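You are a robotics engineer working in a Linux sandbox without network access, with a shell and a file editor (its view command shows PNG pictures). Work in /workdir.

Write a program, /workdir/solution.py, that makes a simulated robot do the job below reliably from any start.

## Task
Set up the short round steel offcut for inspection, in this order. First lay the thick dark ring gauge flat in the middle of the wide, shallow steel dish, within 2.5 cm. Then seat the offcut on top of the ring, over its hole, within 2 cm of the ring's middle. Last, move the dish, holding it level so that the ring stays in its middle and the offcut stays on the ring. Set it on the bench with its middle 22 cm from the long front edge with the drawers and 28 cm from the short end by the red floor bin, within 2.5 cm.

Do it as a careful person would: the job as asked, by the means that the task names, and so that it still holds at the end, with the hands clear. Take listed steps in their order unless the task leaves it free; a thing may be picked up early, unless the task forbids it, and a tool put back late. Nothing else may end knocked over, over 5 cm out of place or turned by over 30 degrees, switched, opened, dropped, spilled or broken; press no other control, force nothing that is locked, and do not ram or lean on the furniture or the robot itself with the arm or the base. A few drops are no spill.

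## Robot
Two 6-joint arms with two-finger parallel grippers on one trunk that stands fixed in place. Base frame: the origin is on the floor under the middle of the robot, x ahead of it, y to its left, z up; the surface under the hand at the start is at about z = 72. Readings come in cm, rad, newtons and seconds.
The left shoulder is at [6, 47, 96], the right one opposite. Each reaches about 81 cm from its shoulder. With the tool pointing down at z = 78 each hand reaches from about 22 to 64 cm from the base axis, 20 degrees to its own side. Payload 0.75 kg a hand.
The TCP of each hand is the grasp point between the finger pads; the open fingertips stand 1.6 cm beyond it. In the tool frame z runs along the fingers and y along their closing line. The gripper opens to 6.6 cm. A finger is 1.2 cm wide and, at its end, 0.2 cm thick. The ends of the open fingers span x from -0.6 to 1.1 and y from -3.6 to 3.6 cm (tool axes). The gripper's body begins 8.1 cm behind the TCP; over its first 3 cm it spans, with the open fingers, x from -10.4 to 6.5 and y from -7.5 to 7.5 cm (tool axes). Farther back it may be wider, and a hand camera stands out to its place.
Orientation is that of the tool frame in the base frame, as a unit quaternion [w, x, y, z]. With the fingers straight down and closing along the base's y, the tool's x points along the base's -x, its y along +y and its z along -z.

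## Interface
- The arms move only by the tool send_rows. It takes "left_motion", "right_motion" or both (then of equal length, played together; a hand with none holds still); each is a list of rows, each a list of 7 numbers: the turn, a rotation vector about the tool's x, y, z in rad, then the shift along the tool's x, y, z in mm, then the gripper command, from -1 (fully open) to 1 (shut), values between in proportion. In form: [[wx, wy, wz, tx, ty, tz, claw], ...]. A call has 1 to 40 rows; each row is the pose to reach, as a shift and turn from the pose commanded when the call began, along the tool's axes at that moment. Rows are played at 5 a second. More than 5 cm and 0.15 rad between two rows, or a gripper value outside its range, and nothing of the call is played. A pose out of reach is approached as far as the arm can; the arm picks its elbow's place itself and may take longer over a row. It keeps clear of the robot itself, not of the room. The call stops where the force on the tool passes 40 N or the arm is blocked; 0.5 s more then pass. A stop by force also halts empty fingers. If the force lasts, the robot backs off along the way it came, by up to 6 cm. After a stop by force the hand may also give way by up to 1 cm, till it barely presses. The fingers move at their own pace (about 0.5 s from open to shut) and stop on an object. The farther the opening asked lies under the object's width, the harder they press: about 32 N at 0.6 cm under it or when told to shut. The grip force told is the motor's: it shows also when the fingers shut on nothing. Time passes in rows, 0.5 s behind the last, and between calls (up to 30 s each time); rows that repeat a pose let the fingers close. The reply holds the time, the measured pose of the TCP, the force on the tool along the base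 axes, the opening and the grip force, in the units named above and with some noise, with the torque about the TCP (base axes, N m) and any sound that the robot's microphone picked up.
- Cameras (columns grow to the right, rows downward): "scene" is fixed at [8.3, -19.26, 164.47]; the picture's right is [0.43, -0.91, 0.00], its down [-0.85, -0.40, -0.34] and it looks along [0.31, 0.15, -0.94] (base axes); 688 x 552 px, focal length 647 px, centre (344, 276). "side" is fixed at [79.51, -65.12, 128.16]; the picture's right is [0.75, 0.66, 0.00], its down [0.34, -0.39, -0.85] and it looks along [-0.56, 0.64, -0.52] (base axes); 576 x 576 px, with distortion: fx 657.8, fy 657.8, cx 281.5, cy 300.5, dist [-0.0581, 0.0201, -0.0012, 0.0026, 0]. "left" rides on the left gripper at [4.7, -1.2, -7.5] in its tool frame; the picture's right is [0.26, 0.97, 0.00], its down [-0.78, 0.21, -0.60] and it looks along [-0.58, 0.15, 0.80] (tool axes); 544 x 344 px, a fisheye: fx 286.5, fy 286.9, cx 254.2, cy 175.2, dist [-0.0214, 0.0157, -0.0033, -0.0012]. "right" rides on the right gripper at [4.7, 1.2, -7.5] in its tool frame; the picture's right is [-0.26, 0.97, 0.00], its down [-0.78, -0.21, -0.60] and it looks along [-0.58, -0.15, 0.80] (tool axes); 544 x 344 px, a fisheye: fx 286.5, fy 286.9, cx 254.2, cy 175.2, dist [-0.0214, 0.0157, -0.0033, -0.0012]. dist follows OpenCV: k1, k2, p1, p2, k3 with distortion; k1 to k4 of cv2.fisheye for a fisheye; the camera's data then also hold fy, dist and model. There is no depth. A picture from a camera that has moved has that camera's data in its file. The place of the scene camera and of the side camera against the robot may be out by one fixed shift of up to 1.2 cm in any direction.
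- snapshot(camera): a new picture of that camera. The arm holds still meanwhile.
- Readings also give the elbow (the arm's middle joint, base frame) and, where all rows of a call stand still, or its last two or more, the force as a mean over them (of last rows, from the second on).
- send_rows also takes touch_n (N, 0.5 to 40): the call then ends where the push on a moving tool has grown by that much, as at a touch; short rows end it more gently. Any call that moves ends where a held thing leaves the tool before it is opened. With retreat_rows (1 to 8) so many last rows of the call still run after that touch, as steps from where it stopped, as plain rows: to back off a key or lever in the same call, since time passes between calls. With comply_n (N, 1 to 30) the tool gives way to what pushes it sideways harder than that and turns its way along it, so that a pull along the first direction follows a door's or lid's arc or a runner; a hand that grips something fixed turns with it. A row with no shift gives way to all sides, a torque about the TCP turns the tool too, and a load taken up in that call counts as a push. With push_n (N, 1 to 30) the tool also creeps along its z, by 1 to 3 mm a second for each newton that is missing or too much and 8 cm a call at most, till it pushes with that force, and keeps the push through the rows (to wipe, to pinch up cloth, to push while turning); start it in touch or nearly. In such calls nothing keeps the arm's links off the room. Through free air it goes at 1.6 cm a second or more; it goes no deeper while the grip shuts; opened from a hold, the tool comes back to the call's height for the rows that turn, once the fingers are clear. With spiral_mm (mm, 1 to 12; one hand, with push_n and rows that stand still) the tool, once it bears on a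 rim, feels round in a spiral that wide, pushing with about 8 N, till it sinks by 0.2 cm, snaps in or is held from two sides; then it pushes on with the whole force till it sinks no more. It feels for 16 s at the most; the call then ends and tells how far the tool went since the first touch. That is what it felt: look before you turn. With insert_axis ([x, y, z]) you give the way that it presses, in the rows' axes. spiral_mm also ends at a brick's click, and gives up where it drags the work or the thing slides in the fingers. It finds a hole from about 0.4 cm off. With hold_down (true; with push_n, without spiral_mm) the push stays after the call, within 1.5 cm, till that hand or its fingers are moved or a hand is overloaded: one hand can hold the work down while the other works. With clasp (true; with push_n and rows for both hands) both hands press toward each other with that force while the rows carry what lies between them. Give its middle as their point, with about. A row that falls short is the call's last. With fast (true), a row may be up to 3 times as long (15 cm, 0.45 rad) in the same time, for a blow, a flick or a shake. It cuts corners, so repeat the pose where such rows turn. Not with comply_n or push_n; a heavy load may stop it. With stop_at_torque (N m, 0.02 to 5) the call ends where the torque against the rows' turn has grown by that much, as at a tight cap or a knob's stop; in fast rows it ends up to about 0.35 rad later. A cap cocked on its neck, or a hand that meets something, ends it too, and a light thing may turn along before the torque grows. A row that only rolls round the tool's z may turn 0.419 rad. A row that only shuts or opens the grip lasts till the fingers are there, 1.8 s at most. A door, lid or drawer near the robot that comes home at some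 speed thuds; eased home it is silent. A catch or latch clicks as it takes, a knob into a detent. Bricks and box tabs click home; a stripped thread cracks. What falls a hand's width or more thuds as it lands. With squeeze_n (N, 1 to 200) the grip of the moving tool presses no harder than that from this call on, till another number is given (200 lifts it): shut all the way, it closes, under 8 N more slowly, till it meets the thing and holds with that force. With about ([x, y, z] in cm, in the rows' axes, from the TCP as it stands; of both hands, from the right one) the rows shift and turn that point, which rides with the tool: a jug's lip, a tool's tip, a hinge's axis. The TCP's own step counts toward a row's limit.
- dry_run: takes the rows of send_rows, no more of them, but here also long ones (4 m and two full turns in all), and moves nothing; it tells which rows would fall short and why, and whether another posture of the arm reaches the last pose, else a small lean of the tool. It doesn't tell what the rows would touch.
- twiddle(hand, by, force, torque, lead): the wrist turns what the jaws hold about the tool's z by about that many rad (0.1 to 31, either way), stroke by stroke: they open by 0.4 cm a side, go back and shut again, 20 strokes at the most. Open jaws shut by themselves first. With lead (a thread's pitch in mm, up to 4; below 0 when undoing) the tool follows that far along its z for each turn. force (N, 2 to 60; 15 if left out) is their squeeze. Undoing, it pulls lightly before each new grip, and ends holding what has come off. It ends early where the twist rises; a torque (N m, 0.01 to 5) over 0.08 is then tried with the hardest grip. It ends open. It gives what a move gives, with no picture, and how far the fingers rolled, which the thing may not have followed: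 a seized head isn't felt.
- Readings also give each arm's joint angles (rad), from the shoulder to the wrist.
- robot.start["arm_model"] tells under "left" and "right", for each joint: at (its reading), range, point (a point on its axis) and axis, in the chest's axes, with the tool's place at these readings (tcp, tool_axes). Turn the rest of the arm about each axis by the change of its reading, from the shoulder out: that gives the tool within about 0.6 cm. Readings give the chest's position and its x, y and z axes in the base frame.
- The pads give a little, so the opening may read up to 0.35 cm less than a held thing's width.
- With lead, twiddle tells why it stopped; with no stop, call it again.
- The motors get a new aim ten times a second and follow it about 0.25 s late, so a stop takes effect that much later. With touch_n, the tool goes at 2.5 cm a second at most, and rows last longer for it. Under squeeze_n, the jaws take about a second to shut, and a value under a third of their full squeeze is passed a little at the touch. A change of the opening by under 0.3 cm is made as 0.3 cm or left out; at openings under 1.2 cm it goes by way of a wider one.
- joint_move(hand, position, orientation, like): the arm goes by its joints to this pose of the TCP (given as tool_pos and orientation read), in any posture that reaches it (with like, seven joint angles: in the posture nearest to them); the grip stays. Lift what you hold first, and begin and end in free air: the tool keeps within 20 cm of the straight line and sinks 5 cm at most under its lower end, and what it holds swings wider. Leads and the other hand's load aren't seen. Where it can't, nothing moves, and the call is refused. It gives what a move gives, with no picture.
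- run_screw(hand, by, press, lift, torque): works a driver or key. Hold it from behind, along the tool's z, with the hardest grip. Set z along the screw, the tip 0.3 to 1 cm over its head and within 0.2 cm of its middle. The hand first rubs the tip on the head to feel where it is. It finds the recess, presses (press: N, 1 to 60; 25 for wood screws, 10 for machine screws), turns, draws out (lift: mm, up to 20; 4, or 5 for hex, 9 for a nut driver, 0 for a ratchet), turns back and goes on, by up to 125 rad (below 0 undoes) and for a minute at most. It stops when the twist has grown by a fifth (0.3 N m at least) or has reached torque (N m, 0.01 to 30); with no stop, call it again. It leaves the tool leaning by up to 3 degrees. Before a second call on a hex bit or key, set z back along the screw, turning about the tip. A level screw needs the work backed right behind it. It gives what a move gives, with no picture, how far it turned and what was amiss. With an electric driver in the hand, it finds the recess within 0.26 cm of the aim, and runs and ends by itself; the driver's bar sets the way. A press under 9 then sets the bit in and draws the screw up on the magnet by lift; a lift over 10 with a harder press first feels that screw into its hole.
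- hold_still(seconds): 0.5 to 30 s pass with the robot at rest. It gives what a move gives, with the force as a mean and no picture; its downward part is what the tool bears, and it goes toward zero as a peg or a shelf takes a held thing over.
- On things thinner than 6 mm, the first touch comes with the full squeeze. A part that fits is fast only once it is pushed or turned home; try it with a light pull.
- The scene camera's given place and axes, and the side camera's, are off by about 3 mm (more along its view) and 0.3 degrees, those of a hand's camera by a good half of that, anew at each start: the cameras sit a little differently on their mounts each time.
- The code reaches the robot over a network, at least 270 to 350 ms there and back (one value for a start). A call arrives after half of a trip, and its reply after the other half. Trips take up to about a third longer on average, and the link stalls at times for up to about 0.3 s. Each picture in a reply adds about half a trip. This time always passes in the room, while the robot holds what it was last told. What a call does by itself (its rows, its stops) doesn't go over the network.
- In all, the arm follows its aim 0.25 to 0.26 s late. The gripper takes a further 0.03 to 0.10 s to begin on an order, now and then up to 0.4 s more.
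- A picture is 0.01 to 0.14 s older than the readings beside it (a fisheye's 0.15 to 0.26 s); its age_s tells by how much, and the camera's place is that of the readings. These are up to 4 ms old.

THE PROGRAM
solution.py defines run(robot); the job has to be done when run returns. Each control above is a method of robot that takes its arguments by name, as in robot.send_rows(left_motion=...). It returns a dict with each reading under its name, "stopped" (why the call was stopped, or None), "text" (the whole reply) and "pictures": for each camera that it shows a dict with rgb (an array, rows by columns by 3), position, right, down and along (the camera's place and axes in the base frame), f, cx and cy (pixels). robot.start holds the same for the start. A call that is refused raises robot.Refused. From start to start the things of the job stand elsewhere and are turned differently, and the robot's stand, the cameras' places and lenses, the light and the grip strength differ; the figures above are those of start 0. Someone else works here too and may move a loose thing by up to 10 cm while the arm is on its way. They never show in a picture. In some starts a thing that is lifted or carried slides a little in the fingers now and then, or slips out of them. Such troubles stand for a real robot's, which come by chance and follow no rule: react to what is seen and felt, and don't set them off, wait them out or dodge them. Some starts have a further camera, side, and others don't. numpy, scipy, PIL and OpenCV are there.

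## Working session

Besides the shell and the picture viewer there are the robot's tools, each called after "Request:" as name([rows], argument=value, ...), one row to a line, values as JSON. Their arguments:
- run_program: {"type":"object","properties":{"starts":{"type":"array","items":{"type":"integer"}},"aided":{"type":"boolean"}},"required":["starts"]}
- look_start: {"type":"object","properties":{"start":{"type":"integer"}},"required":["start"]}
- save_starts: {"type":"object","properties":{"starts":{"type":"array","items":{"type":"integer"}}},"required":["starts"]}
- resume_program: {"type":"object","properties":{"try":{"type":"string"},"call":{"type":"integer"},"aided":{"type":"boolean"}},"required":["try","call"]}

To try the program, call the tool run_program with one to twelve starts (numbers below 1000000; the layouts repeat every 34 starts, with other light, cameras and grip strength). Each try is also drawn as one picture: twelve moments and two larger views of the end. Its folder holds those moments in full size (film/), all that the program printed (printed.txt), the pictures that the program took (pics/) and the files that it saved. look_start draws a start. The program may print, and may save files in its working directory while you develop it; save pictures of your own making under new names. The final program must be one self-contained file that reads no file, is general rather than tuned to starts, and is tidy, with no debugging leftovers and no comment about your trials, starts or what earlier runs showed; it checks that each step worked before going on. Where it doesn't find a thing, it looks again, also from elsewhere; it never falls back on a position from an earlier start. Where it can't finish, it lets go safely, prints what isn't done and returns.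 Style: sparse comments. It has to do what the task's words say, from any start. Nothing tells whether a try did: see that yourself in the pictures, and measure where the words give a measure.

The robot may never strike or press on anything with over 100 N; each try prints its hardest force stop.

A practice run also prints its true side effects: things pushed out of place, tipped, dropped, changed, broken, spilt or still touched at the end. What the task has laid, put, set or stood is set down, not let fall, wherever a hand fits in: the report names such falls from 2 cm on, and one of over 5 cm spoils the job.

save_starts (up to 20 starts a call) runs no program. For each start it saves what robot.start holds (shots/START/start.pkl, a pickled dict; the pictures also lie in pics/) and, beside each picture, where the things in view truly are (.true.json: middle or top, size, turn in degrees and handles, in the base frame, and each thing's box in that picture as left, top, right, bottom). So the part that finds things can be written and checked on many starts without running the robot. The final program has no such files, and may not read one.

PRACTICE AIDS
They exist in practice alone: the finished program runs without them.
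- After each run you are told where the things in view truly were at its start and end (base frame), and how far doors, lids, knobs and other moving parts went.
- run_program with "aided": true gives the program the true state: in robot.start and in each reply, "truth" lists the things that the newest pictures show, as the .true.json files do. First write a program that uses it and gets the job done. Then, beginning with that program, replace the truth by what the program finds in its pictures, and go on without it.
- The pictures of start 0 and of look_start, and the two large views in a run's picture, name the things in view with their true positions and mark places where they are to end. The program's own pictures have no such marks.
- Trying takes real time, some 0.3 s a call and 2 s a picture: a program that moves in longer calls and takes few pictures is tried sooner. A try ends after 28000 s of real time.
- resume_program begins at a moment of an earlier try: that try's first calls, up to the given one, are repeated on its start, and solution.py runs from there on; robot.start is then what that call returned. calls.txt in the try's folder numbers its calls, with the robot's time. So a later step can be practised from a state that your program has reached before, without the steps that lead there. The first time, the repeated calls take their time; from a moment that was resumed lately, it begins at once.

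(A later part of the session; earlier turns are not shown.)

```bash
cd /workdir/dev; ls -la; wc -l main.py main_v8a.py final_v7.py tail.py exp_f.py; cat build.py
```

```text
total 23876
drwxr-xr-x 2 agent agent     4096 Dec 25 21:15 .
drwxr-xr-x 8 agent agent     4096 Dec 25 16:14 ..
-rw-r--r-- 1 agent agent    12656 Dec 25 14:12 A.npy
-rw-r--r-- 1 agent agent      609 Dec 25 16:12 aimstat.py
-rw-r--r-- 1 agent agent     1342 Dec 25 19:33 baleval.py
-rw-r--r-- 1 agent agent     2021 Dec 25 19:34 baleval2.py
-rw-r--r-- 1 agent agent      566 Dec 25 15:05 band.py
-rw-r--r-- 1 agent agent     1465 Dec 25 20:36 bed.py
-rw-r--r-- 1 agent agent     1305 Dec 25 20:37 bed2.py
-rw-r--r-- 1 agent agent     1228 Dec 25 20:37 bed3.py
-rw-r--r-- 1 agent agent      506 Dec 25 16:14 brief.py
-rw-r--r-- 1 agent agent      137 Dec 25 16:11 build.py
-rw-r--r-- 1 agent agent   743858 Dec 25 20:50 c1.png
-rw-r--r-- 1 agent agent      706 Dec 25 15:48 calls.py
-rw-r--r-- 1 agent agent     1263 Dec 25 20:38 corr3.py
-rw-r--r-- 1 agent agent     1983 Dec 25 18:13 corridor.py
-rw-r--r-- 1 agent agent     2116 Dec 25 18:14 corridor2.py
-rw-r--r-- 1 agent agent     1666 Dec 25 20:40 course_t.py
-rw-r--r-- 1 agent agent      937 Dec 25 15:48 crop.py
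-rw-r--r-- 1 agent agent     2217 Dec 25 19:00 dgrip.py
-rw-r--r-- 1 agent agent      400 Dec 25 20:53 edge_t.py
-rw-r--r-- 1 agent agent     1600 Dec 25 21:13 edgedata.py
-rw-r--r-- 1 agent agent     1309 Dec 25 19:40 equiv.py
-rw-r--r-- 1 agent agent     1395 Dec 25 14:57 exp1.py
-rw-r--r-- 1 agent agent      865 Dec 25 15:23 exp2.py
-rw-r--r-- 1 agent agent     1174 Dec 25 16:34 exp_a.py
-rw-r--r-- 1 agent agent     3027 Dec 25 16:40 exp_b.py
-rw-r--r-- 1 agent agent     4151 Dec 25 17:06 exp_c.py
-rw-r--r-- 1 agent agent     1785 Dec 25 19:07 exp_d.py
-rw-r--r-- 1 agent agent      844 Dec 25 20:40 exp_e.py
-rw-r--r-- 1 agent agent     2725 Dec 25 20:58 exp_f.py
-rw-r--r-- 1 agent agent     1669 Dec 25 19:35 falseeval.py
-rw-r--r-- 1 agent agent    53873 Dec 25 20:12 final_v7.py
-rw-r--r-- 1 agent agent     2190 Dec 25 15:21 fit.py
-rw-r--r-- 1 agent agent      893 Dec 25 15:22 fit2.py
-rw-r--r-- 1 agent agent     1046 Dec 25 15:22 fit3.py
-rw-r--r-- 1 agent agent      602 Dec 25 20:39 fmax.py
-rw-r--r-- 1 agent agent      688 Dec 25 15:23 forces.py
-rw-r--r-- 1 agent agent      737 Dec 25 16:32 grip.py
-rw-r--r-- 1 agent agent      793 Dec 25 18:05 held.py
-rw-r--r-- 1 agent agent     1694 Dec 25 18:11 hole.py
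-rw-r--r-- 1 agent agent      604 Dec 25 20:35 hops.py
-rw-r--r-- 1 agent agent     1639 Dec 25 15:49 lag.py
-rw-r--r-- 1 agent agent     1333 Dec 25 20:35 legs.py
-rw-r--r-- 1 agent agent     1161 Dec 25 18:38 ly.py
-rw-r--r-- 1 agent agent      437 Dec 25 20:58 lycmp.py
-rw-r--r-- 1 agent agent     1107 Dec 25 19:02 lydata.py
-rw-r--r-- 1 agent agent     1767 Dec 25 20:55 lyeval.py
-rw-r--r-- 1 agent agent   532099 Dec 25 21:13 m1.png
-rw-r--r-- 1 agent agent   353108 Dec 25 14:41 m2.png
-rw-r--r-- 1 agent agent  3134170 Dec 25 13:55 m3.png
-rw-r--r-- 1 agent agent    58052 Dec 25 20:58 main.py
-rw-r--r-- 1 agent agent    32151 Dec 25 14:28 main_v0.py
-rw-r--r-- 1 agent agent    41354 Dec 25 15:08 main_v1.py
-rw-r--r-- 1 agent agent    45622 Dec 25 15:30 main_v2.py
-rw-r--r-- 1 agent agent    48772 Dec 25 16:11 main_v3.py
-rw-r--r-- 1 agent agent    48772 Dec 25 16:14 main_v3b.py
-rw-r--r-- 1 agent agent    49166 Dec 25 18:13 main_v4.py
-rw-r--r-- 1 agent agent    50149 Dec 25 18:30 main_v5.py
-rw-r--r-- 1 agent agent    55154 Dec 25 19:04 main_v6a.py
-rw-r--r-- 1 agent agent    55371 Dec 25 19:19 main_v6b.py
-rw-r--r-- 1 agent agent    54726 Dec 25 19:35 main_v6c.py
-rw-r--r-- 1 agent agent    55208 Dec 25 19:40 main_v6d.py
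-rw-r--r-- 1 agent agent    55972 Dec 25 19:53 main_v7.py
-rw-r--r-- 1 agent agent    57097 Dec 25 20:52 main_v8a.py
-rw-r--r-- 1 agent agent      669 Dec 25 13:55 mont.py
-rw-r--r-- 1 agent agent     1299 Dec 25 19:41 moved.py
-rw-r--r-- 1 agent agent 18553116 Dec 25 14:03 o3.pkl
-rw-r--r-- 1 agent agent     1233 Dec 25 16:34 off.py
-rw-r--r-- 1 agent agent     1411 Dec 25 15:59 pinch.py
-rw-r--r-- 1 agent agent     5156 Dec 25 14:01 reg.py
-rw-r--r-- 1 agent agent      822 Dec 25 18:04 seat.py
-rw-r--r-- 1 agent agent     1076 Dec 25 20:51 slipout.py
-rw-r--r-- 1 agent agent     1832 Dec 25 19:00 slips.py
-rw-r--r-- 1 agent agent      782 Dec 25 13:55 summ.py
-rw-r--r-- 1 agent agent      382 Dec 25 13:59 t1.py
-rw-r--r-- 1 agent agent      778 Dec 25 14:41 t10.py
-rw-r--r-- 1 agent agent     2377 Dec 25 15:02 t11.py
-rw-r--r-- 1 agent agent     1637 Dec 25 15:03 t12.py
-rw-r--r-- 1 agent agent     1639 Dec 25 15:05 t13.py
-rw-r--r-- 1 agent agent      437 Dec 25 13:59 t2.py
-rw-r--r-- 1 agent agent     1103 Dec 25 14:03 t3.py
-rw-r--r-- 1 agent agent     1419 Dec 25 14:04 t4.py
-rw-r--r-- 1 agent agent      717 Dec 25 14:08 t5.py
-rw-r--r-- 1 agent agent      525 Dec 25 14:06 t6.py
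-rw-r--r-- 1 agent agent     1311 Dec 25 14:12 t7.py
-rw-r--r-- 1 agent agent      317 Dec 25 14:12 t8.py
-rw-r--r-- 1 agent agent     1117 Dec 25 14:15 t9.py
-rw-r--r-- 1 agent agent     2328 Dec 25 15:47 tail.py
-rw-r--r-- 1 agent agent     1145 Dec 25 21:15 tiltdata.py
-rw-r--r-- 1 agent agent     1528 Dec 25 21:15 tilteval.py
-rw-r--r-- 1 agent agent     1533 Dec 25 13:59 util.py
-rw-r--r-- 1 agent agent     8972 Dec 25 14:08 vis.py
  1154 main.py
  1144 main_v8a.py
  1105 final_v7.py
    44 tail.py
    51 exp_f.py
  3498 total
lines=[l for l in open('/workdir/dev/main.py') if 'DEBUG' not in l]
open('/workdir/solution.py','w').write(''.join(lines).rstrip()+'\n')
```

```bash
cd /workdir/dev; sed -n 1,420p main.py
```

```text
"""Stacks the ring gauge and the offcut in the steel dish, then carries the dish to its place.

Lengths are in cm and angles in rad. The scene camera's picture of the bench top serves as a map;
each hand picture is matched to it, which tells where that hand truly is.
"""
import copy
from contextlib import suppress
from dataclasses import dataclass, replace
from functools import partial
from itertools import takewhile
from typing import Callable

import cv2
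import numpy as np
from scipy.ndimage import median_filter
from scipy.optimize import least_squares
from scipy.spatial import cKDTree
from scipy.spatial.transform import Rotation

FROM_FRONT, FROM_END = 22.0, 28.0
BENCH_Z = 72.0
BENCH_LOW, BENCH_HIGH = np.array([14.0, -75.0]), np.array([68.0, 40.0])
DISH_R, DISH_H, FLOOR_R, FLOOR_H = 7.38, 4.1, 6.3, 1.45
WALL_R, WALL_SLOPE, MOST_DROOP = 6.68, np.radians(18), np.radians(12)
RING_R, RING_H, HOLE_R = 2.53, 2.4, 1.1
CUT_R, CUT_H, LYING_R = 0.98, 1.4, 1.08

FULL_OPENING, WRIST_BACK, WRIST_REACH = 6.6, 20.0, 58.0
PLATFORM_X, PLATFORM_TOP = 18.0, 83.5
DEAD_BAND = np.radians([0.35, 1.7, 0.0, 0.85, 0.55, 0.55, 0.35])
SKEW_SPREAD = np.repeat([0.015, 0.045, 0.005, 0.2, 0.9], (4, 3, 3, 3, 3))
FINGER = np.array([(s * x, y, z) for s in (1, -1) for x, y, z in
                   ((0.6, 0, 1.6), (0.6, 0.3, 1.6), (1.3, 0, -2), (1.9, 0, -5), (2.0, 3, -3.5), (2.2, 4.3, -6.5))])
BODY = np.array([(x, s * y, z) for s in (1, -1) for z in (-7.5, -11) for x, y in
                 ((6.5, 2.5), (2, 7.5), (-2, 7.5), (-10.4, 2.5))])
DOWN = np.diag([-1.0, 1.0, -1.0])
UP, TCP = np.array([0.0, 0.0, 1.0]), np.zeros(3)

TRAVEL_Z = 87.0
LOW_LIFT, HIGH_LIFT = 3.0, 4.9
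LANDING_LIFT, DISH_LIFT, DISH_HOP = 0.6, 1.4, 1.1
SEAT_OFFSET = 0.8  # keeps the offcut from tipping into the hole's chamfer
HEADING_STEP, EASY_LEAN = np.radians([15, 22])
TIP_LEANS, TIP_SIDE, TIP_RISE = np.radians([-30, 20]), np.radians(38), 0.6
ROUNDS, SEARCHES, RETRIES = 32, 3, 12


class Setback(Exception):
    """A step did not work; the bench has to be looked at anew."""


class Missing(Setback):
    """A thing was not found anywhere on the bench."""


def turn(vector):
    return Rotation.from_rotvec(vector).as_matrix()


def turn_of(matrix):
    return Rotation.from_matrix(matrix).as_rotvec()


def orientation(angles):
    """Tool axes for a heading, a forward lean and a leftward lean of the fingers."""
    heading, lean, side = angles
    return Rotation.from_euler("ZXY", (heading, side, -lean)).as_matrix() @ DOWN


def apart(a, b):
    return float(np.hypot(a[0] - b[0], a[1] - b[1]))


def circle(count):
    angles = np.linspace(0, 2 * np.pi, count, endpoint=False)
    return np.stack([np.cos(angles), np.sin(angles)], -1)


def blur(image, sigma):
    return cv2.GaussianBlur(image, (0, 0), sigma)


def sample(image, pixels):
    pixels = pixels.astype(np.float32)
    return cv2.remap(image, pixels[..., 0], pixels[..., 1], cv2.INTER_LINEAR, borderMode=cv2.BORDER_REPLICATE)


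# Pictures

class View:
    """A picture with its camera."""

    def __init__(self, picture):
        self.lens = picture
        self.place = np.array(picture["position"], float)
        self.axes = np.array([picture[k] for k in ("right", "down", "along")], float)
        self.fisheye = picture.get("model") == "fisheye"
        self.rgb = picture["rgb"].astype(np.float32)
        self.grey = np.log(blur(self.rgb.mean(2), 0.6) + 8)
        self.free = np.pad(np.ones(np.array(self.grey.shape) - 4, np.float32), 2)
        self.slope = np.hypot(*np.gradient(blur(self.grey, 1.0)))
        busy = (self.slope > 0.035) | (blur(self.rgb, 1.0).max(2) > 245)
        if self.fisheye:
            busy |= self.grey < np.log(50)
        self.plain = 1 - cv2.dilate(busy.astype(np.float32), np.ones((5, 5)))

    def moved(self, error, pivot):
        other = copy.copy(self)
        other.place = pivot + error[3:] + turn(error[:3]) @ (self.place - pivot)
        other.axes = self.axes @ turn(error[:3]).T
        return other

    def without(self, points):
        """The same view with the convex body around these points masked out."""
        other = copy.copy(self)
        mask = np.zeros_like(self.free)
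        cv2.fillConvexPoly(mask, cv2.convexHull(self.project(points).astype(np.int32)), 1)
        other.free = self.free * (1 - cv2.dilate(mask, np.ones((9, 9))))
        return other

    def bend(self, angle):
        k, t = self.lens["dist"], angle * angle
        return 1 + t * (k[0] + t * (k[1] + t * (k[2] + t * k[3])))

    def project(self, points):
        x, y, z = np.moveaxis((points - self.place) @ self.axes.T, -1, 0)
        if self.fisheye:
            r = np.hypot(x, y) + 1e-9
            angle = np.minimum(np.arctan2(r, z), 1.5)
            scale = angle * self.bend(angle) / r
        else:
            scale = 1 / np.maximum(z, 1e-3)
        c = self.lens
        return np.stack([c["cx"] + c["f"] * x * scale, c["cy"] + c.get("fy", c["f"]) * y * scale], -1)

    def flat(self, image, origin, shape, step, z):
        """The image laid out on the level plane z, rows along x, and where that plane is seen."""
        x, y = np.indices(shape) * step + np.reshape(origin, (2, 1, 1))
        points = np.stack([x, y, np.full_like(x, z)], -1)
        pixels = self.project(points)
        steep = self.place[2] - z > 0.4 * np.linalg.norm(points - self.place, axis=-1)
        return sample(image, pixels), steep & (sample(self.free, pixels) > 0.99)


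class BenchMap:
    """The fine specks of the bench top, against which hand pictures are located."""

    STEP, ORIGIN, SHAPE = 0.15, np.array([0.0, -100.0]), (600, 1120)
    PATCH, WINDOW = 15, 420

    def __init__(self):
        self.specks = np.zeros(self.SHAPE, np.float32)
        self.known = np.zeros(self.SHAPE, bool)

    def texture(self, view, origin, shape):
        layers, seen = view.flat(np.dstack([view.grey, view.plain]), origin, shape, self.STEP, BENCH_Z)
        mask = (seen & (layers[..., 1] > 0.99)).astype(np.float32)

        def smooth(image, width):
            return blur(image * mask, width / self.STEP) / (blur(mask, width / self.STEP) + 1e-4)

        fine = (smooth(layers[..., 0], 0.15) - smooth(layers[..., 0], 0.6)) * mask
        return np.clip(fine / np.sqrt(smooth(fine * fine, 2.0) + 1e-6), -3, 3), mask > 0

    def add(self, view):
        specks, seen = self.texture(view, self.ORIGIN, self.SHAPE)
        new = seen & ~self.known
        self.specks[new] = specks[new]
        self.known |= new

    def match(self, view, search):
        """Places on the bench, and for each how well its patch fits the map at every shift."""
        middle = view.place[:2] + 12 * view.axes[2, :2]
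        corner = np.rint((middle - self.ORIGIN) / self.STEP).astype(int) - self.WINDOW // 2
        specks, seen = self.texture(view, self.ORIGIN + corner * self.STEP, (self.WINDOW,) * 2)
        n, m = self.PATCH, self.PATCH + search
        places, fits = [], []
        for i in range(n, self.WINDOW - n, n):
            for j in range(n, self.WINDOW - n, n):
                u, v = corner + (i, j)
                patch = np.s_[i - n:i + n + 1, j - n:j + n + 1]
                if not (m <= u < self.SHAPE[0] - m and m <= v < self.SHAPE[1] - m) or seen[patch].mean() < 0.6:
                    continue
                if self.known[u - n:u + n + 1, v - n:v + n + 1].mean() > 0.4:
                    around = self.specks[u - m:u + m + 1, v - m:v + m + 1]
                    fits.append(cv2.matchTemplate(around, specks[patch], cv2.TM_CCORR) / specks[patch].size)
                    places.append([*(self.ORIGIN + self.STEP * np.array([u, v])), BENCH_Z])
        return np.array(places), np.array(fits)

    def locate(self, view, pivot, guess, spread):
        """The turn about the pivot and the shift that lay the view onto the map, or None."""
        error = guess.copy()
        wide = spread[0] > 0.03
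        for search, slack in ((40, 3.0), (10, 2.0), (5, 1.0), (4, 0.8))[0 if wide else 1:]:
            now = view.moved(error, pivot)
            places, fits = self.match(now, search)
            if len(places) < 15:
                return None
            rays = places - now.place
            slide = np.zeros((len(places), 2, 6))
            for k, axis in enumerate(np.eye(3)):
                for column, motion in ((k, np.cross(axis, places - pivot - error[3:])), (k + 3, axis[None])):
                    slide[:, :, column] = (motion - rays * motion[:, 2:] / rays[:, 2:])[:, :2] / self.STEP
            shifts = np.array([peak_of(fit, np.unravel_index(fit.argmax(), fit.shape)) for fit in fits]) - search
            weight = np.clip(fits.max((1, 2)), 0.01, 1)
            start = self.consensus(slide, shifts, weight, fits, spread) if search > 10 else np.zeros(6)

            def misfit(step):
                miss = np.linalg.norm(slide @ step - shifts, axis=1) / slack
                return np.r_[np.sqrt(weight * np.arctan(miss ** 2) + 1e-9), 0.5 * (error + step - guess) / spread]

            step = least_squares(misfit, start, x_scale=spread).x
            error += step
        agree = np.linalg.norm(slide @ step - shifts, axis=1) < 1.2
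        DEBUG and print('    reg', len(agree), agree.sum(), np.round(np.degrees(error[:3]), 1), np.round(error[3:], 2), 'wide' * int(wide))
        return error if agree.sum() >= max(14, 0.25 * len(agree)) else None

    @staticmethod
    def consensus(slide, shifts, weight, fits, spread):
        votes = np.array([np.maximum(blur(fit, 1.0), 0) ** 2 for fit in fits])
        count, search = len(fits), fits.shape[1] // 2
        random = np.random.default_rng(0)
        best, most = np.zeros(6), 0
        for _ in range(800):
            three = random.choice(count, 3, replace=False, p=weight ** 4 / np.sum(weight ** 4))
            A = slide[three].reshape(6, 6) * spread
            step = np.linalg.solve(A.T @ A + 2 * np.eye(6), A.T @ shifts[three].ravel())
            cells = np.clip(np.rint(slide @ (step * spread)).astype(int) + search, 0, 2 * search)
            total = votes[np.arange(count), cells[:, 0], cells[:, 1]].sum()
            if total > most and np.abs(step).max() < 3.2:
                best, most = step * spread, total
        return best


def peak_of(score, cell):
    """The place of a peak, to a fraction of a cell."""
    low = np.maximum(np.array(cell) - 2, 0)
    weight = np.maximum(score[low[0]:cell[0] + 3, low[1]:cell[1] + 3] - score[cell] + 0.25 * abs(score[cell]), 1e-12)
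    return low + (np.indices(weight.shape) * weight).sum((1, 2)) / weight.sum()


class Sheet:
    """The edges that a view shows on a level plane."""

    def __init__(self, view, low, high, z, finest=0.04):
        pixel = np.linalg.norm(np.r_[(low + high) / 2, BENCH_Z + 3] - view.place) / view.lens["f"]
        self.origin, self.step = low, float(np.clip(pixel, max(finest, (high - low).max() / 700), 0.12))
        shape = tuple(np.ceil((high - low) / self.step).astype(int) + 1)
        layers, seen = view.flat(np.dstack([view.grey, view.rgb]), low, shape, self.step, z)
        self.grey, rgb = blur(layers[..., 0], 0.8), layers[..., 1:]
        self.tint = (rgb.max(2) - rgb.min(2)) / (rgb.max(2) + 20)
        self.seen = cv2.erode(seen.astype(np.float32), np.ones((5, 5)))
        gx, gy = np.gradient(self.grey)
        size = np.hypot(gx, gy) + 1e-9
        self.ux, self.uy = gx / size, gy / size
        self.edge = self.seen * size ** 2 / (size ** 2 + 0.015 ** 2)

    def band(self, inner, outer):
        n = int(outer / self.step) + 2
        x, y = np.mgrid[-n:n + 1, -n:n + 1] * self.step
        r = np.hypot(x, y)
        weight = np.clip(np.minimum(r - inner, outer - r) / self.step + 0.5, 0, 1)
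        return weight / weight.sum(), np.arctan2(y, x)

    @staticmethod
    def sum(image, kernel):
        return cv2.filter2D(image, cv2.CV_32F, kernel.astype(np.float32), borderType=cv2.BORDER_CONSTANT)

    def mean(self, image, inner, outer):
        kernel = self.band(inner, outer)[0]
        return self.sum(image * self.seen, kernel) / np.maximum(self.sum(self.seen, kernel), 1e-3)

    def circle(self, radius, width, sign=0, least=0.55):
        """How well a circle fits round each cell; sign 1 is bright inside, -1 dark inside, 0 either."""
        kernel, angle = self.band(radius - width / 2, radius + width / 2)
        if sign:
            a, b = -sign * self.ux, -sign * self.uy
        else:
            a, b, angle = self.ux ** 2 - self.uy ** 2, 2 * self.ux * self.uy, 2 * angle
        fit = self.sum(a * self.edge, kernel * np.cos(angle)) + self.sum(b * self.edge, kernel * np.sin(angle))
        return np.maximum(fit, 0) / np.maximum(self.sum(self.seen, kernel), least)

    def peaks(self, score, margin, count):
        m = int(margin / self.step)
        cells = np.argwhere(((score == cv2.dilate(score, np.ones((9, 9)))) & (score > 0.1))[m:-m, m:-m]) + m
        cells = sorted(map(tuple, cells), key=lambda cell: -score[cell])[:count]
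        return [(self.origin + self.step * peak_of(score, cell), float(score[cell])) for cell in cells]


def trace(view, middle, z, radius, sign):
    """Fits a circle to the edge near it; gives its middle and the share of it that fits."""
    out = circle(48)
    pixel = np.linalg.norm(np.r_[middle, z] - view.place) / view.lens["f"]
    radii = radius + np.linspace(-1, 1, 21) * max(0.2, 2 * pixel)

    def along(image, r):
        xy = middle + out[:, None] * r[:, None]
        return sample(image, view.project(np.dstack([xy, np.full(xy.shape[:2], z)])))

    step = along(view.grey, radii - pixel) - along(view.grey, radii + pixel)
    step = step * sign if sign else np.abs(step)
    best, seen = step.argmax(1), along(view.free, radii).min(1) > 0.99
    good = seen & (step.max(1) > 0.045) & (best > 0) & (best < 20)
    basis, offset, weight = np.c_[out, np.ones(48)], radii[best] - radius, 1.0 * good
    for scale in (3, 2, 1, 0.7, 0.7):
        fit = np.linalg.solve(basis.T * weight @ basis + np.diag([0.5, 0.5, 1]), basis.T * weight @ offset)
        weight = good / (1 + ((offset - basis @ fit) / (scale * max(pixel, 0.06))) ** 4)
    DEBUG > 1 and print('     trace', np.round(middle, 2), np.round(fit, 2), round(weight.sum() / max(seen.sum(), 26), 2))
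    return middle + fit[:2], weight.sum() / max(seen.sum(), 26)


def dish_candidates(view, low, high, foot):
    pad = DISH_R + 1.5
    top, floor = (Sheet(view, low - pad, high + pad, foot + z, 0.08) for z in (DISH_H, FLOOR_H))
    least = 0.3 if view.fisheye else 0.5
    fit = np.sqrt(top.circle(DISH_R, 0.45, least=least) * floor.circle(FLOOR_R, 0.35, least=least))
    alone = np.clip(1.15 - top.circle(DISH_R + 0.8, 0.5, least=least), 0, 1)
    shine = top.mean(top.grey, 3.5, 6) - top.mean(top.grey, 7.8, 9)
    return top.peaks(1.3 * fit * alone * np.clip(1.2 + 2 * shine, 0, 1), pad, 1)


def ring_candidates(view, low, high, foot):
    pad, z = RING_R + 0.5, foot + RING_H
    sheet = Sheet(view, low - pad, high + pad, z)
    fit = np.sqrt(sheet.circle(RING_R, 0.2) * sheet.circle(HOLE_R, 0.25, -1))
    plain = np.clip(1.3 - sheet.mean(sheet.edge, 1.6, 2.1), 0, 1)
    grey = np.clip(2.5 - 5 * sheet.mean(sheet.tint, 1.4, 2.3), 0, 1)
    found = [(*trace(view, xy, z, RING_R, 0), score) for xy, score in sheet.peaks(fit * plain * grey, pad, 3)]
    return [(xy, np.sqrt(share * score)) for xy, share, score in found]


def bedded_ring_candidates(view, low, high, foot):
    pad, z = RING_R + 1.5, foot + RING_H
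    sheet = Sheet(view, low - pad, high + pad, z)
    fit = sheet.circle(RING_R, 0.2)
    if not view.fisheye:  # from close by, the dish's wall may look darker than the ring
        fit *= np.clip(0.7 + 2 * (sheet.mean(sheet.grey, 3.2, 4) - sheet.mean(sheet.grey, 1.7, 2.4)), 0, 1)
    found = [(*trace(view, xy, z, RING_R, 0), score) for xy, score in sheet.peaks(fit, pad, 3)]
    return [(xy, np.sqrt(share * score)) for xy, share, score in found]


def offcut_candidates(view, low, high, foot):
    pad, z = 3.0, foot + CUT_H
    sheet = Sheet(view, low - pad, high + pad, z)
    fit = sheet.circle(CUT_R, 2 * sheet.step, 1)
    plain = np.clip((1.7 if view.fisheye else 1.35) - sheet.mean(sheet.edge, 1.9, 3.0), 0, 1)
    grey = np.clip(2.5 - 5 * sheet.mean(sheet.tint, -1, 0.8), 0, 1)
    found = [(*trace(view, xy, z, CUT_R, 1), score) for xy, score in sheet.peaks(fit * plain * grey, pad, 8)]
    return [(xy, share * score) for xy, share, score in found]


def lying_candidates(radius, length, axis, view, low, high, foot):
    """A round thing on its side with its axis at this heading, by its outline and the streaks of light along it."""
    pad, z = radius + 2, foot + radius
    sheet = Sheet(view, low - pad, high + pad, z, 0.08)
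    rows, columns = np.indices(sheet.grey.shape, np.float32)
    way, above = np.exp(1j * axis), view.place[2] - z
    # Complex numbers in the thing's own axes; 'shear' is how far a point seems to shift for each cm of height.
    shear = (complex(*sheet.origin - view.place[:2]) + sheet.step * (rows + 1j * columns)) / way / above
    edges = sheet.edge * ((sheet.ux + 1j * sheet.uy) / way) ** 2
    layers = np.dstack([edges.real, edges.imag, sheet.seen]).astype(np.float32)

    def surface(along, around):
        rise = radius * np.cos(around)
        return (along * length + 1j * radius * np.sin(around) + rise * shear) / (1 - rise / above)

    def fit(marks):
        total, seen = 0, 0
        for point, tangent in marks:
            shift = point * way / sheet.step
            found = sample(layers, np.dstack([columns + shift.imag, rows + shift.real]))
            total -= ((found[..., 0] + 1j * found[..., 1]) * np.conj(tangent) / tangent).real
            seen += found[..., 2]
        return np.maximum(total, 0) / np.maximum(seen, 0.55 * len(marks))

    facing, flank = -np.arctan(shear.imag), np.arccos(radius / above / np.hypot(1, shear.imag))
    sides = fit([(surface(x, facing + side * flank), 1) for x in np.linspace(-0.4, 0.4, 5) for side in (1, -1)])
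    streaks = fit([(surface(x, facing + t), 1) for x in (-0.2, 0, 0.2) for t in (-0.5, -0.25, 0.25, 0.5)])
    rims = [(end, t + np.pi * (end * shear.real < -length / above / 4))
            for end in (0.5, -0.5) for t in np.linspace(-0.9, 0.9, 5)]
    ends = fit([(surface(end, t), surface(end, t + 0.01) - surface(end, t - 0.01)) for end, t in rims])
    grey = np.clip(2.5 - 5 * sheet.mean(sheet.tint, -1, 0.8), 0, 1)
    steep = np.clip(1.25 - 0.5 * np.abs(shear), 0, 1)
    return sheet.peaks((np.cbrt(sides * streaks * ends) * grey * steep).astype(np.float32), pad, 3)


def find_clutter(view):
    """Points of the bench at which the view shows sharp edges, not just stains or shadows."""
    step = 0.4
    shape = tuple(((BENCH_HIGH - BENCH_LOW + (8, 0)) / step).astype(int))
    slope, seen = view.flat(cv2.dilate(view.slope, np.ones((5, 5))), BENCH_LOW, shape, step, BENCH_Z + 1)
    busy = cv2.morphologyEx((seen & (slope > 0.065)).astype(np.uint8), cv2.MORPH_OPEN, np.ones((4, 4)))
    return BENCH_LOW + step * np.argwhere(busy)


def find_edge(view, low, high, axis, inward):
    """The innermost long, sharp, straight edge across this axis: a point on it and its inward normal."""
    step, low = 0.15, np.array(low)
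    grey, seen = view.flat(view.grey, low, tuple(((high - low) / step).astype(int)), step, BENCH_Z)
    grey = np.moveaxis(blur(grey, 1.0), axis, 0)
    seen = np.moveaxis(cv2.erode(seen.astype(np.float32), np.ones((7, 7))), axis, 0)
    rise = np.gradient(grey, axis=0)
    rise -= median_filter(rise, (17, 1))
    sharp = seen * rise ** 2 / (rise ** 2 + 0.015 ** 2)
    rows, columns = np.indices(sharp.shape)
    slopes = np.linspace(-0.14, 0.14, 57)
    fit = []
    for slope in slopes:
        pixels = np.dstack([columns, rows + slope * (columns - columns.mean())])
        fit.append(sample(sharp, pixels).sum(1) / np.maximum(sample(seen, pixels).sum(1), 14 / step))
    fit = np.array(fit, np.float32)
    cells = np.argwhere((fit == cv2.dilate(fit, np.ones((113, 13)))) & (fit > 0.5))
    DEBUG and print('    edges', [(float(round(low[axis] + step * c[1], 1)), float(round(slopes[c[0]], 3)), round(float(fit[tuple(c)]), 2)) for c in cells])
    if not len(cells):
        return None
    k, row = peak_of(fit, tuple(cells[np.argmax(inward * cells[:, 1])]))
    point, normal = (low + high) / 2, np.full(2, -np.interp(k, range(len(slopes)), slopes))
    point[axis], normal[axis] = low[axis] + step * row, 1
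    return point, inward * normal / np.linalg.norm(normal)
```

```bash
cd /workdir/dev; cp final_v7.py ../solution.py; sed -n 420,800p main.py
```

```text
# Things

@dataclass(frozen=True)
class Thing:
    name: str
    candidates: Callable
    radius: float
    height: float
    gap: float  # opening of the fingers on the way in
    widths: tuple  # openings that mean it is held
    tips: float  # height of the fingertips over its foot
    seat: float = 0.0  # height at which it bears another thing
    room: float = 0.0  # how far from its middle that thing may lie
    faint: float = 0.35  # least score that confirms it where it was seen before
    axis: float = None  # heading of its axis, if it lies on its side

    def sightings(self, view, foot, reach):
        """Where the middle of its foot might be, around this one and at the same height, with scores."""
        found = self.candidates(view, foot[:2] - reach, foot[:2] + reach, foot[2])
        DEBUG and print('    find', self.name, np.round(foot, 1), '->', *[f'{np.round(f[:2], 2)} {c:.2f}' for f, c in sorted(found, key=lambda f: -f[1])[:2]])
        return [(np.r_[xy, foot[2]], score) for xy, score in found]

    def find(self, view, foot, reach, least):
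        foot, score = max(self.sightings(view, foot, reach), key=lambda sighting: sighting[1], default=(None, 0))
        return foot if score >= least else None

    def track(self, view, foot):
        """Where it lies now, or None; a faint match counts only close to where it was."""
        found = self.find(view, foot, 3.0, 0.6)
        return self.find(view, foot, 1.0, self.faint) if found is None else found

    def held_by(self, arm):
        return arm.claw == 1 and self.widths[0] < arm.opening < self.widths[1]

    def outline(self, foot):
        rim = (self.radius + 0.1) * np.c_[circle(36), np.zeros(36)]
        return foot + np.r_[rim, rim + self.height * UP]


DISH = Thing("dish", dish_candidates, radius=7.5, height=4.2, gap=3.4, widths=(0.08, 1.2), tips=1.65,
             seat=FLOOR_H, room=FLOOR_R - 0.5)
RING = Thing("ring", ring_candidates, radius=RING_R, height=RING_H, gap=FULL_OPENING, widths=(4.5, 5.6), tips=0.45,
             seat=RING_H, room=RING_R)
BEDDED_RING = replace(RING, candidates=bedded_ring_candidates)
OFFCUT = Thing("offcut", offcut_candidates, radius=1.1, height=CUT_H, gap=4.6, widths=(1.6, 2.5), tips=0.3, faint=0.22)
LYING = [Thing("offcut", partial(lying_candidates, LYING_R, CUT_H, axis), radius=1.25, height=2 * LYING_R, gap=3.6,
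               widths=(1.0, 2.7), tips=0.3, faint=0.45, axis=axis) for axis in HEADING_STEP * np.arange(12)]
ON_EDGE = [Thing("ring", partial(lying_candidates, RING_R, RING_H, axis), radius=2.8, height=2 * RING_R,
                 gap=FULL_OPENING, widths=(2.0, 2.9), tips=3.0, axis=axis) for axis in HEADING_STEP * np.arange(12)]
STACK = (DISH, RING, OFFCUT)


# Arms

class Arm:
    """One arm. Its places are those of the bench map: the readings set right by 'error'.

    That error follows from the 'skew' (offsets of the joints, of the tool and of the map),
    which a Kalman filter learns from the hand's pictures.
    """

    def __init__(self, robot, side, bench):
        self.robot, self.side, self.bench = robot, side, bench
        self.model = {k: np.array(v, float) for k, v in robot.start["arm_model"][side].items()}
        self.chest = np.array(robot.start["chest position"], float)
        self.shoulder = self.chest + self.model["point"][1]
        self.skew, self.doubt, self.sure = np.zeros(16), np.diag(SKEW_SPREAD ** 2), False
        self.slack, self.claw, self.easy_reach = np.zeros(7), -1.0, 50.0
        self.read(robot.start)

    def read(self, reply):
        w, *xyz = reply[self.side + "_orientation"]
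        self.read_axes = Rotation.from_quat([*xyz, w]).as_matrix()
        self.read_place = np.array(reply[self.side + "_tool_pos"], float)
        self.joints = np.array(reply[self.side + "_joint angles"], float)
        self.opening, self.force = reply[self.side + "_opening"], reply[self.side + "_force"]
        self.error = self.sensitivity(self.joints) @ self.skew

    @property
    def axes(self):
        return turn(self.error[:3]) @ self.read_axes

    @property
    def angles(self):
        heading, side, lean = Rotation.from_matrix(self.axes @ DOWN).as_euler("ZXY")
        bearing = self.bearing(self.point())
        return np.array([bearing + (heading - bearing + np.pi) % (2 * np.pi) - np.pi, -lean, side])

    def point(self, at=TCP):
        return self.read_place + self.error[3:] + at @ self.axes.T

    def bearing(self, place):
        return np.arctan2(*(place[:2] - self.shoulder[:2])[::-1])

    def forward(self, joints):
        R, t, axes, points = np.eye(3), self.chest, [], []
        for axis, point, angle in zip(self.model["axis"], self.model["point"], joints - self.model["at"]):
            axes.append(R @ axis)
            points.append(t + R @ point)
            R = R @ turn(axis * angle)
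            t = points[-1] - R @ point
        tcp = t + R @ self.model["tcp"]
        jacobian = np.c_[np.cross(axes, tcp - np.array(points)), WRIST_BACK * np.array(axes)].T
        return tcp, R @ self.model["tool_axes"].T, jacobian

    def sensitivity(self, joints):
        _, R, J = self.forward(joints)
        return np.c_[np.r_[J[3:] / WRIST_BACK, J[:3]], np.kron(np.eye(2), R), np.eye(6)[:, 3:]]

    def solve(self, place, axes, joints):
        for _ in range(2):
            tcp, R, J = self.forward(joints)
            miss = np.r_[place - tcp, WRIST_BACK * turn_of(axes @ R.T)]
            joints = joints + J.T @ np.linalg.solve(J @ J.T + 0.3 * np.eye(6), miss)
        return joints

    def strain(self, place, angles, at, heavy=False):
        """How awkward a pose is; infinite if out of reach or too near the robot's platform."""
        R = orientation(angles)
        tcp = place - R @ at
        wrist = tcp - self.skew[-3:] - WRIST_BACK * R[:, 2] - self.shoulder
        body = tcp - self.skew[-3:] + BODY @ R.T
        room = np.maximum(body[:, 0] - PLATFORM_X, body[:, 2] - PLATFORM_TOP - 3).min()
        reach = np.linalg.norm(wrist)
        if reach > WRIST_REACH or np.hypot(*wrist[:2]) < 19 or room < 0.8:
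            return np.inf
        return (0.06 * max(reach - self.easy_reach + 10 * heavy, 25 - reach, 0) ** 2 + 0.3 * max(3.5 - room, 0) ** 2
                + 0.3 * abs(angles[0] - self.bearing(tcp)))

    def play(self, rows, **options):
        try:
            reply = self.robot.send_rows(**{self.side + "_motion": np.array(rows, float).tolist()}, **options)
        except self.robot.Refused as refusal:
            raise Setback(f"the {self.side} arm refused a move: {refusal}") from refusal
        before = self.joints
        self.read(reply)
        self.doubt[:13, :13] += np.diag((0.15 * SKEW_SPREAD[:13]) ** 2) * min(np.abs(self.joints - before).max(), 1)
        if reply["stopped"]:
            self.slack[:] = 0
            self.easy_reach -= 2 * ("force" in reply["stopped"])
            raise Setback(f"the {self.side} arm {reply['stopped']}")

    def follow(self, path):
        """Goes through poses, commanding each joint beyond its dead band the way that it moves."""
        tcp, R, _ = self.forward(self.joints)
        offset, twist = tcp - self.read_place, R @ self.read_axes.T
        first, lead = self.joints, self.slack.copy()
        origin, frame, _ = self.forward(first + lead)
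        joints, held, rows = first, first.copy(), []
        for place, axes in path:
            for _ in range(2):
                error = self.sensitivity(joints) @ self.skew
                joints = self.solve(place - error[3:] + offset, twist @ turn(-error[:3]) @ axes, joints)
            moves = np.abs(joints - held) > 0.0015
            lead[moves] = (np.sign(joints - held) * DEAD_BAND / 2)[moves]
            held[moves] = joints[moves]
            tcp, R, _ = self.forward(held + lead)
            rows.append([*turn_of(frame.T @ R), *(10 * (tcp - origin) @ frame), self.claw])
        self.play(rows + rows[-1:] * 2)
        DEBUG and _LOG.append(('follow', (self.side, len(path), first, held.copy(), self.slack.copy(), lead.copy(), self.joints), None))
        stuck = np.abs(self.joints - first) < 0.003
        lag = held + lead - self.joints
        self.slack = np.where(stuck, np.clip(lag, -DEAD_BAND / 2, DEAD_BAND / 2), lead)
        if abs(self.force[2]) > 17:  # a straining shoulder is not urged any harder
            self.slack[1] = lag[1]

    def go(self, place, angles=None, at=TCP, pace=2.6, within=0.5, tries=2):
        """Takes the tool's point 'at' straight to a place, by so many cm a row."""
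        place = np.array(place, float)
        angles = self.angles if angles is None else np.array(angles, float)
        for _ in range(6):
            start, begin = self.point(at), self.angles
            way, swing = np.linalg.norm(place - start), np.linalg.norm(angles - begin)
            if not tries or (way < within and swing < 0.02 + 0.04 * within):
                return
            count = int(max((way + swing * np.linalg.norm(at)) / pace, swing / min(0.085, 0.06 * pace))) + 1
            path = []
            for share in np.arange(1, min(count, 36) + 1) / count:
                axes = orientation(begin + share * (angles - begin))
                path.append((start + share * (place - start) - axes @ at, axes))
            self.follow(path)
            tries -= count <= 36
            DEBUG and print('  go', self.side, np.round(place, 1), np.round(np.degrees(angles)), 'miss', np.round(self.point(at) - place, 2), np.round(np.degrees(self.angles - angles), 1))

    def fingers(self, opening):
        self.claw = 1 - 2 * opening / FULL_OPENING
        self.play([[0, 0, 0, 0, 0, 0, self.claw]] * 3)

    def touch_down(self, force):
        self.play([[0, 0, 0, 0, 0, 0, self.claw]] * 6, push_n=force, insert_axis=(-UP @ self.axes).tolist())

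    def back_off(self, z, pace=2.6):
        """Draws back along the fingers till the hand is that high."""
        along = self.axes[:, 2]
        if self.point()[2] < z - 1:
            self.go(self.point() + along * (z - self.point()[2]) / along[2], pace=pace, tries=1)

    def travel(self, place, angles, at=TCP):
        """Goes to a pose by way of a safe height."""
        tcp = np.array(place) - orientation(angles) @ at
        if apart(tcp, self.point()) > 3 or abs(angles[0] - self.angles[0]) > 0.3:
            self.back_off(TRAVEL_Z)
            self.go([*tcp[:2], max(tcp[2], TRAVEL_Z)], angles, tries=1)
        self.go(place, angles, at, within=1.2)

    def park(self):
        place = self.shoulder + (30, np.sign(self.shoulder[1]) * 14, 0)
        if np.linalg.norm(self.point() - place) > 5:
            self.travel(place, (self.bearing(place), 0, 0))

    def inspect(self, place):
        """A picture of this place on the bench from above, or None if the hand can't get there."""
        at = np.array([-4.2, 0.0, 17.0])
        headings = self.bearing(place) + np.radians(range(-90, 91, 30))
        poses = [(heading, lean, 0) for heading in headings for lean in (-0.2, 0, 0.2, 0.4)]
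        costs = [self.strain(place, angles, at) + 5 * (angles[1] + 0.2) ** 2 for angles in poses]
        if np.isinf(min(costs)):
            return None
        self.travel(place, poses[np.argmin(costs)], at)
        return self.look()

    def look(self):
        """A picture from the hand, set right by the bench map; it also corrects the hand's pose."""
        view = View(self.robot.snapshot(camera=self.side)["pictures"][self.side])
        for sign in (1, -1):
            finger = (FINGER + (0, self.opening / 2, 0)) * (1, sign, 1)
            view = view.without(self.read_place + finger @ self.read_axes.T)
        A = self.sensitivity(self.joints)
        doubt = A @ self.doubt @ A.T + np.diag(np.repeat([0.005, 0.1], 3) ** 2)
        near, far = np.repeat([0.015, 0.3], 3), np.repeat([0.05, 1.0], 3)
        for spread in (near, far)[0 if (np.diag(doubt) < near ** 2).all() else 1:]:
            error = self.bench.locate(view, self.read_place, self.error, spread)
            self.sure = error is not None
            if self.sure:
                DEBUG and print('    news', np.round(np.degrees((error - self.error)[:3]), 1), np.round((error - self.error)[3:], 2))
                gain = self.doubt @ A.T @ np.linalg.inv(doubt)
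                self.skew = self.skew + gain @ (error - self.error)
                self.doubt = self.doubt - gain @ A @ self.doubt
                self.error = A @ self.skew
                break
        view = view.moved(self.error, self.read_place)
        DEBUG and HOOK(self, view)
        return view


class Balance:
    """Follows how the dish turns in the pinch, by where the hand's camera sees the ring in it."""

    PIVOT = np.array([0.0, 0.0, 1.3])

    def __init__(self, arm, view, at, ring_top):
        disc = np.mgrid[-3.2:3.2:0.2, -3.2:3.2:0.2, :1].reshape(3, -1).T
        points = ring_top + disc[np.linalg.norm(disc, axis=1) < 3.2]
        pattern = self.detail(view, points[None])[0]
        self.arm, self.at, self.pattern = arm, at, pattern[pattern != 0]
        self.points = (points[pattern != 0] - arm.point(self.PIVOT)) @ arm.axes

    @staticmethod
    def detail(view, points):
        return sample(view.free * np.tanh((blur(view.grey, 1.0) - blur(view.grey, 4.0)) / 0.1), view.project(points))

    def measure(self):
        """The droop and the dish's foot in tool axes; None if the ring isn't recognised."""
        view = self.arm.look()
        spins = np.moveaxis(np.radians(np.mgrid[-20:21, :1, -15:16]), 0, -1)[:, 0]
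        points = self.points @ turn(spins.reshape(-1, 3)).transpose(0, 2, 1)
        seen = self.detail(view, self.arm.point(self.PIVOT + points))
        fit = seen @ self.pattern / (np.linalg.norm(seen, axis=1) * np.linalg.norm(self.pattern) + 1e-6)
        spin = spins.reshape(-1, 3)[fit.argmax()]
        DEBUG and print('    droop', np.degrees(spin).round(), round(float(fit.max()), 2), len(self.pattern), self.arm.opening)
        self.pattern = (self.pattern + seen[fit.argmax()]) / 2
        return (spin[0], self.PIVOT + turn(spin) @ (self.at - self.PIVOT)) if fit.max() > 0.3 else None


# The job

@dataclass
class Move:
    """One hand's trip with a thing; 'at' is the middle of the thing's foot in tool axes."""
    arm: Arm
    thing: Thing
    source: np.ndarray
    target: np.ndarray
    at: np.ndarray
    take: tuple
    put: tuple
    cost: float


class Job:
    def __init__(self, robot):
        self.robot, self.bench = robot, BenchMap()
        self.arms = [Arm(robot, side, self.bench) for side in ("left", "right")]
        self.edges, self.goal, self.clutter = [], None, None
        self.places, self.kinds = {}, {}
        self.handled, self.seated = set(), False  # what has been gripped; whether the offcut was put on the ring
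        self.refuted, self.failed_grips = [], []

    def overview(self):
        for arm in self.arms:
            arm.park()
        scene = View(self.robot.snapshot(camera="scene")["pictures"]["scene"])
        self.bench.add(scene)
        return scene

    def measure_edge(self, poses, **where):
        """A bench edge on which two pictures of the left hand agree."""
        arm, edges = self.arms[0], []
        for place, heading in poses:
            arm.travel(place, (heading, 0, 0))
            view = arm.look()
            if not arm.sure:
                continue
            self.bench.add(view)
            edge = find_edge(view, **where)
            if edge is None:
                continue
            for other in edges:
                if abs((edge[0] - other[0]) @ edge[1]) < 0.7:
                    return np.mean([edge, other], axis=0)
            edges.append(edge)
        raise Setback("an edge of the bench can't be made out")

    def find_goal(self):
        self.overview()
        over_end = [((34, 8, 94), -0.2), ((38, 16, 92), 1.2), ((42, 20, 90), 1.4), ((36, 18, 94), -0.2)]
        over_front = [((42, 14, 89), -3.0), ((45, 18, 90), -2.9), ((42, 10, 88), -3.2), ((46, 22, 88), -2.6)]
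        end = self.measure_edge(over_end, low=(28.0, 22.0), high=(56.0, 56.0), axis=1, inward=-1)
        front = self.measure_edge(over_front, low=(8.0, -4.0), high=(34.0, 28.0), axis=0, inward=1)
        goal = np.linalg.solve([front[1], end[1]], [front[0] @ front[1] + FROM_FRONT, end[0] @ end[1] + FROM_END])
        DEBUG and print(" goal", goal)
        self.edges, self.goal = [front, end], np.r_[goal, BENCH_Z]

    def can_lie(self, thing, foot):
        """Whether the thing would be on the bench, and on or beside each of those that belong under it."""
        for holder in takewhile(lambda other: other.name != thing.name, STACK):
            base = self.places.get(holder.name)
            if base is not None:
                on_it = apart(foot, base) < holder.room and foot[2] > base[2] + 1
                beside = apart(foot, base) > holder.room + thing.radius - 0.8
                if not (on_it or beside):
                    return False
        return all((foot[:2] - point) @ inward > 0 for point, inward in self.edges)

    def sightings_on(self, holder, thing, view):
        if holder.name not in self.places:
            return []
        seat = self.places[holder.name] + holder.seat * UP
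        return [found for found in thing.sightings(view, seat, holder.room) if apart(found[0], seat) < holder.room]

    def spot(self, view, middle, reach):
        """Notes what the view shows of the things not found yet."""
        # The dish's floor, seen through the ring's hole, looks much like a seated offcut.
        ways = [[(DISH, None, 0.4)],
                [(RING, None, 0.5), (BEDDED_RING, DISH, 0.5)],
                [(OFFCUT, None, 0.5), (OFFCUT, DISH, 0.5), (OFFCUT, RING, 0.45 if self.seated else 0.65)]]
        if "ring" in self.handled:
            ways.insert(2, [(kind, holder, 0.6) for kind in ON_EDGE for holder in (None, DISH)])
        if "offcut" in self.handled and view.fisheye:
            ways.append([(kind, holder, 0.6) for kind in LYING for holder in (None, DISH)])
        for options in ways:
            name, best = options[0][0].name, 0
            if name in self.places and self.can_lie(self.kinds[name], self.places[name]):
                continue
            self.places.pop(name, None)
            refuted = [place for other, place in self.refuted if other == name and not view.fisheye]
            for kind, holder, least in options:
                found = self.sightings_on(holder, kind, view) if holder else kind.sightings(view, middle, reach)
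                for foot, score in found:
                    if score - least > best and self.can_lie(kind, foot) and all(apart(foot, p) > 1 for p in refuted):
                        self.places[name], self.kinds[name], best = foot, kind, score - least

    def survey(self):
        """Finds the three things, with the hands' cameras where the scene camera doesn't show them."""
        scene = self.overview()
        last, self.places = self.places, {}
        self.spot(scene, np.r_[(BENCH_LOW + BENCH_HIGH) / 2, BENCH_Z], (BENCH_HIGH - BENCH_LOW) / 2)
        aims = [place[:2] for name, place in last.items() if name not in self.places]
        aims += [self.places["dish"][:2]] if last and "dish" in self.places else []
```

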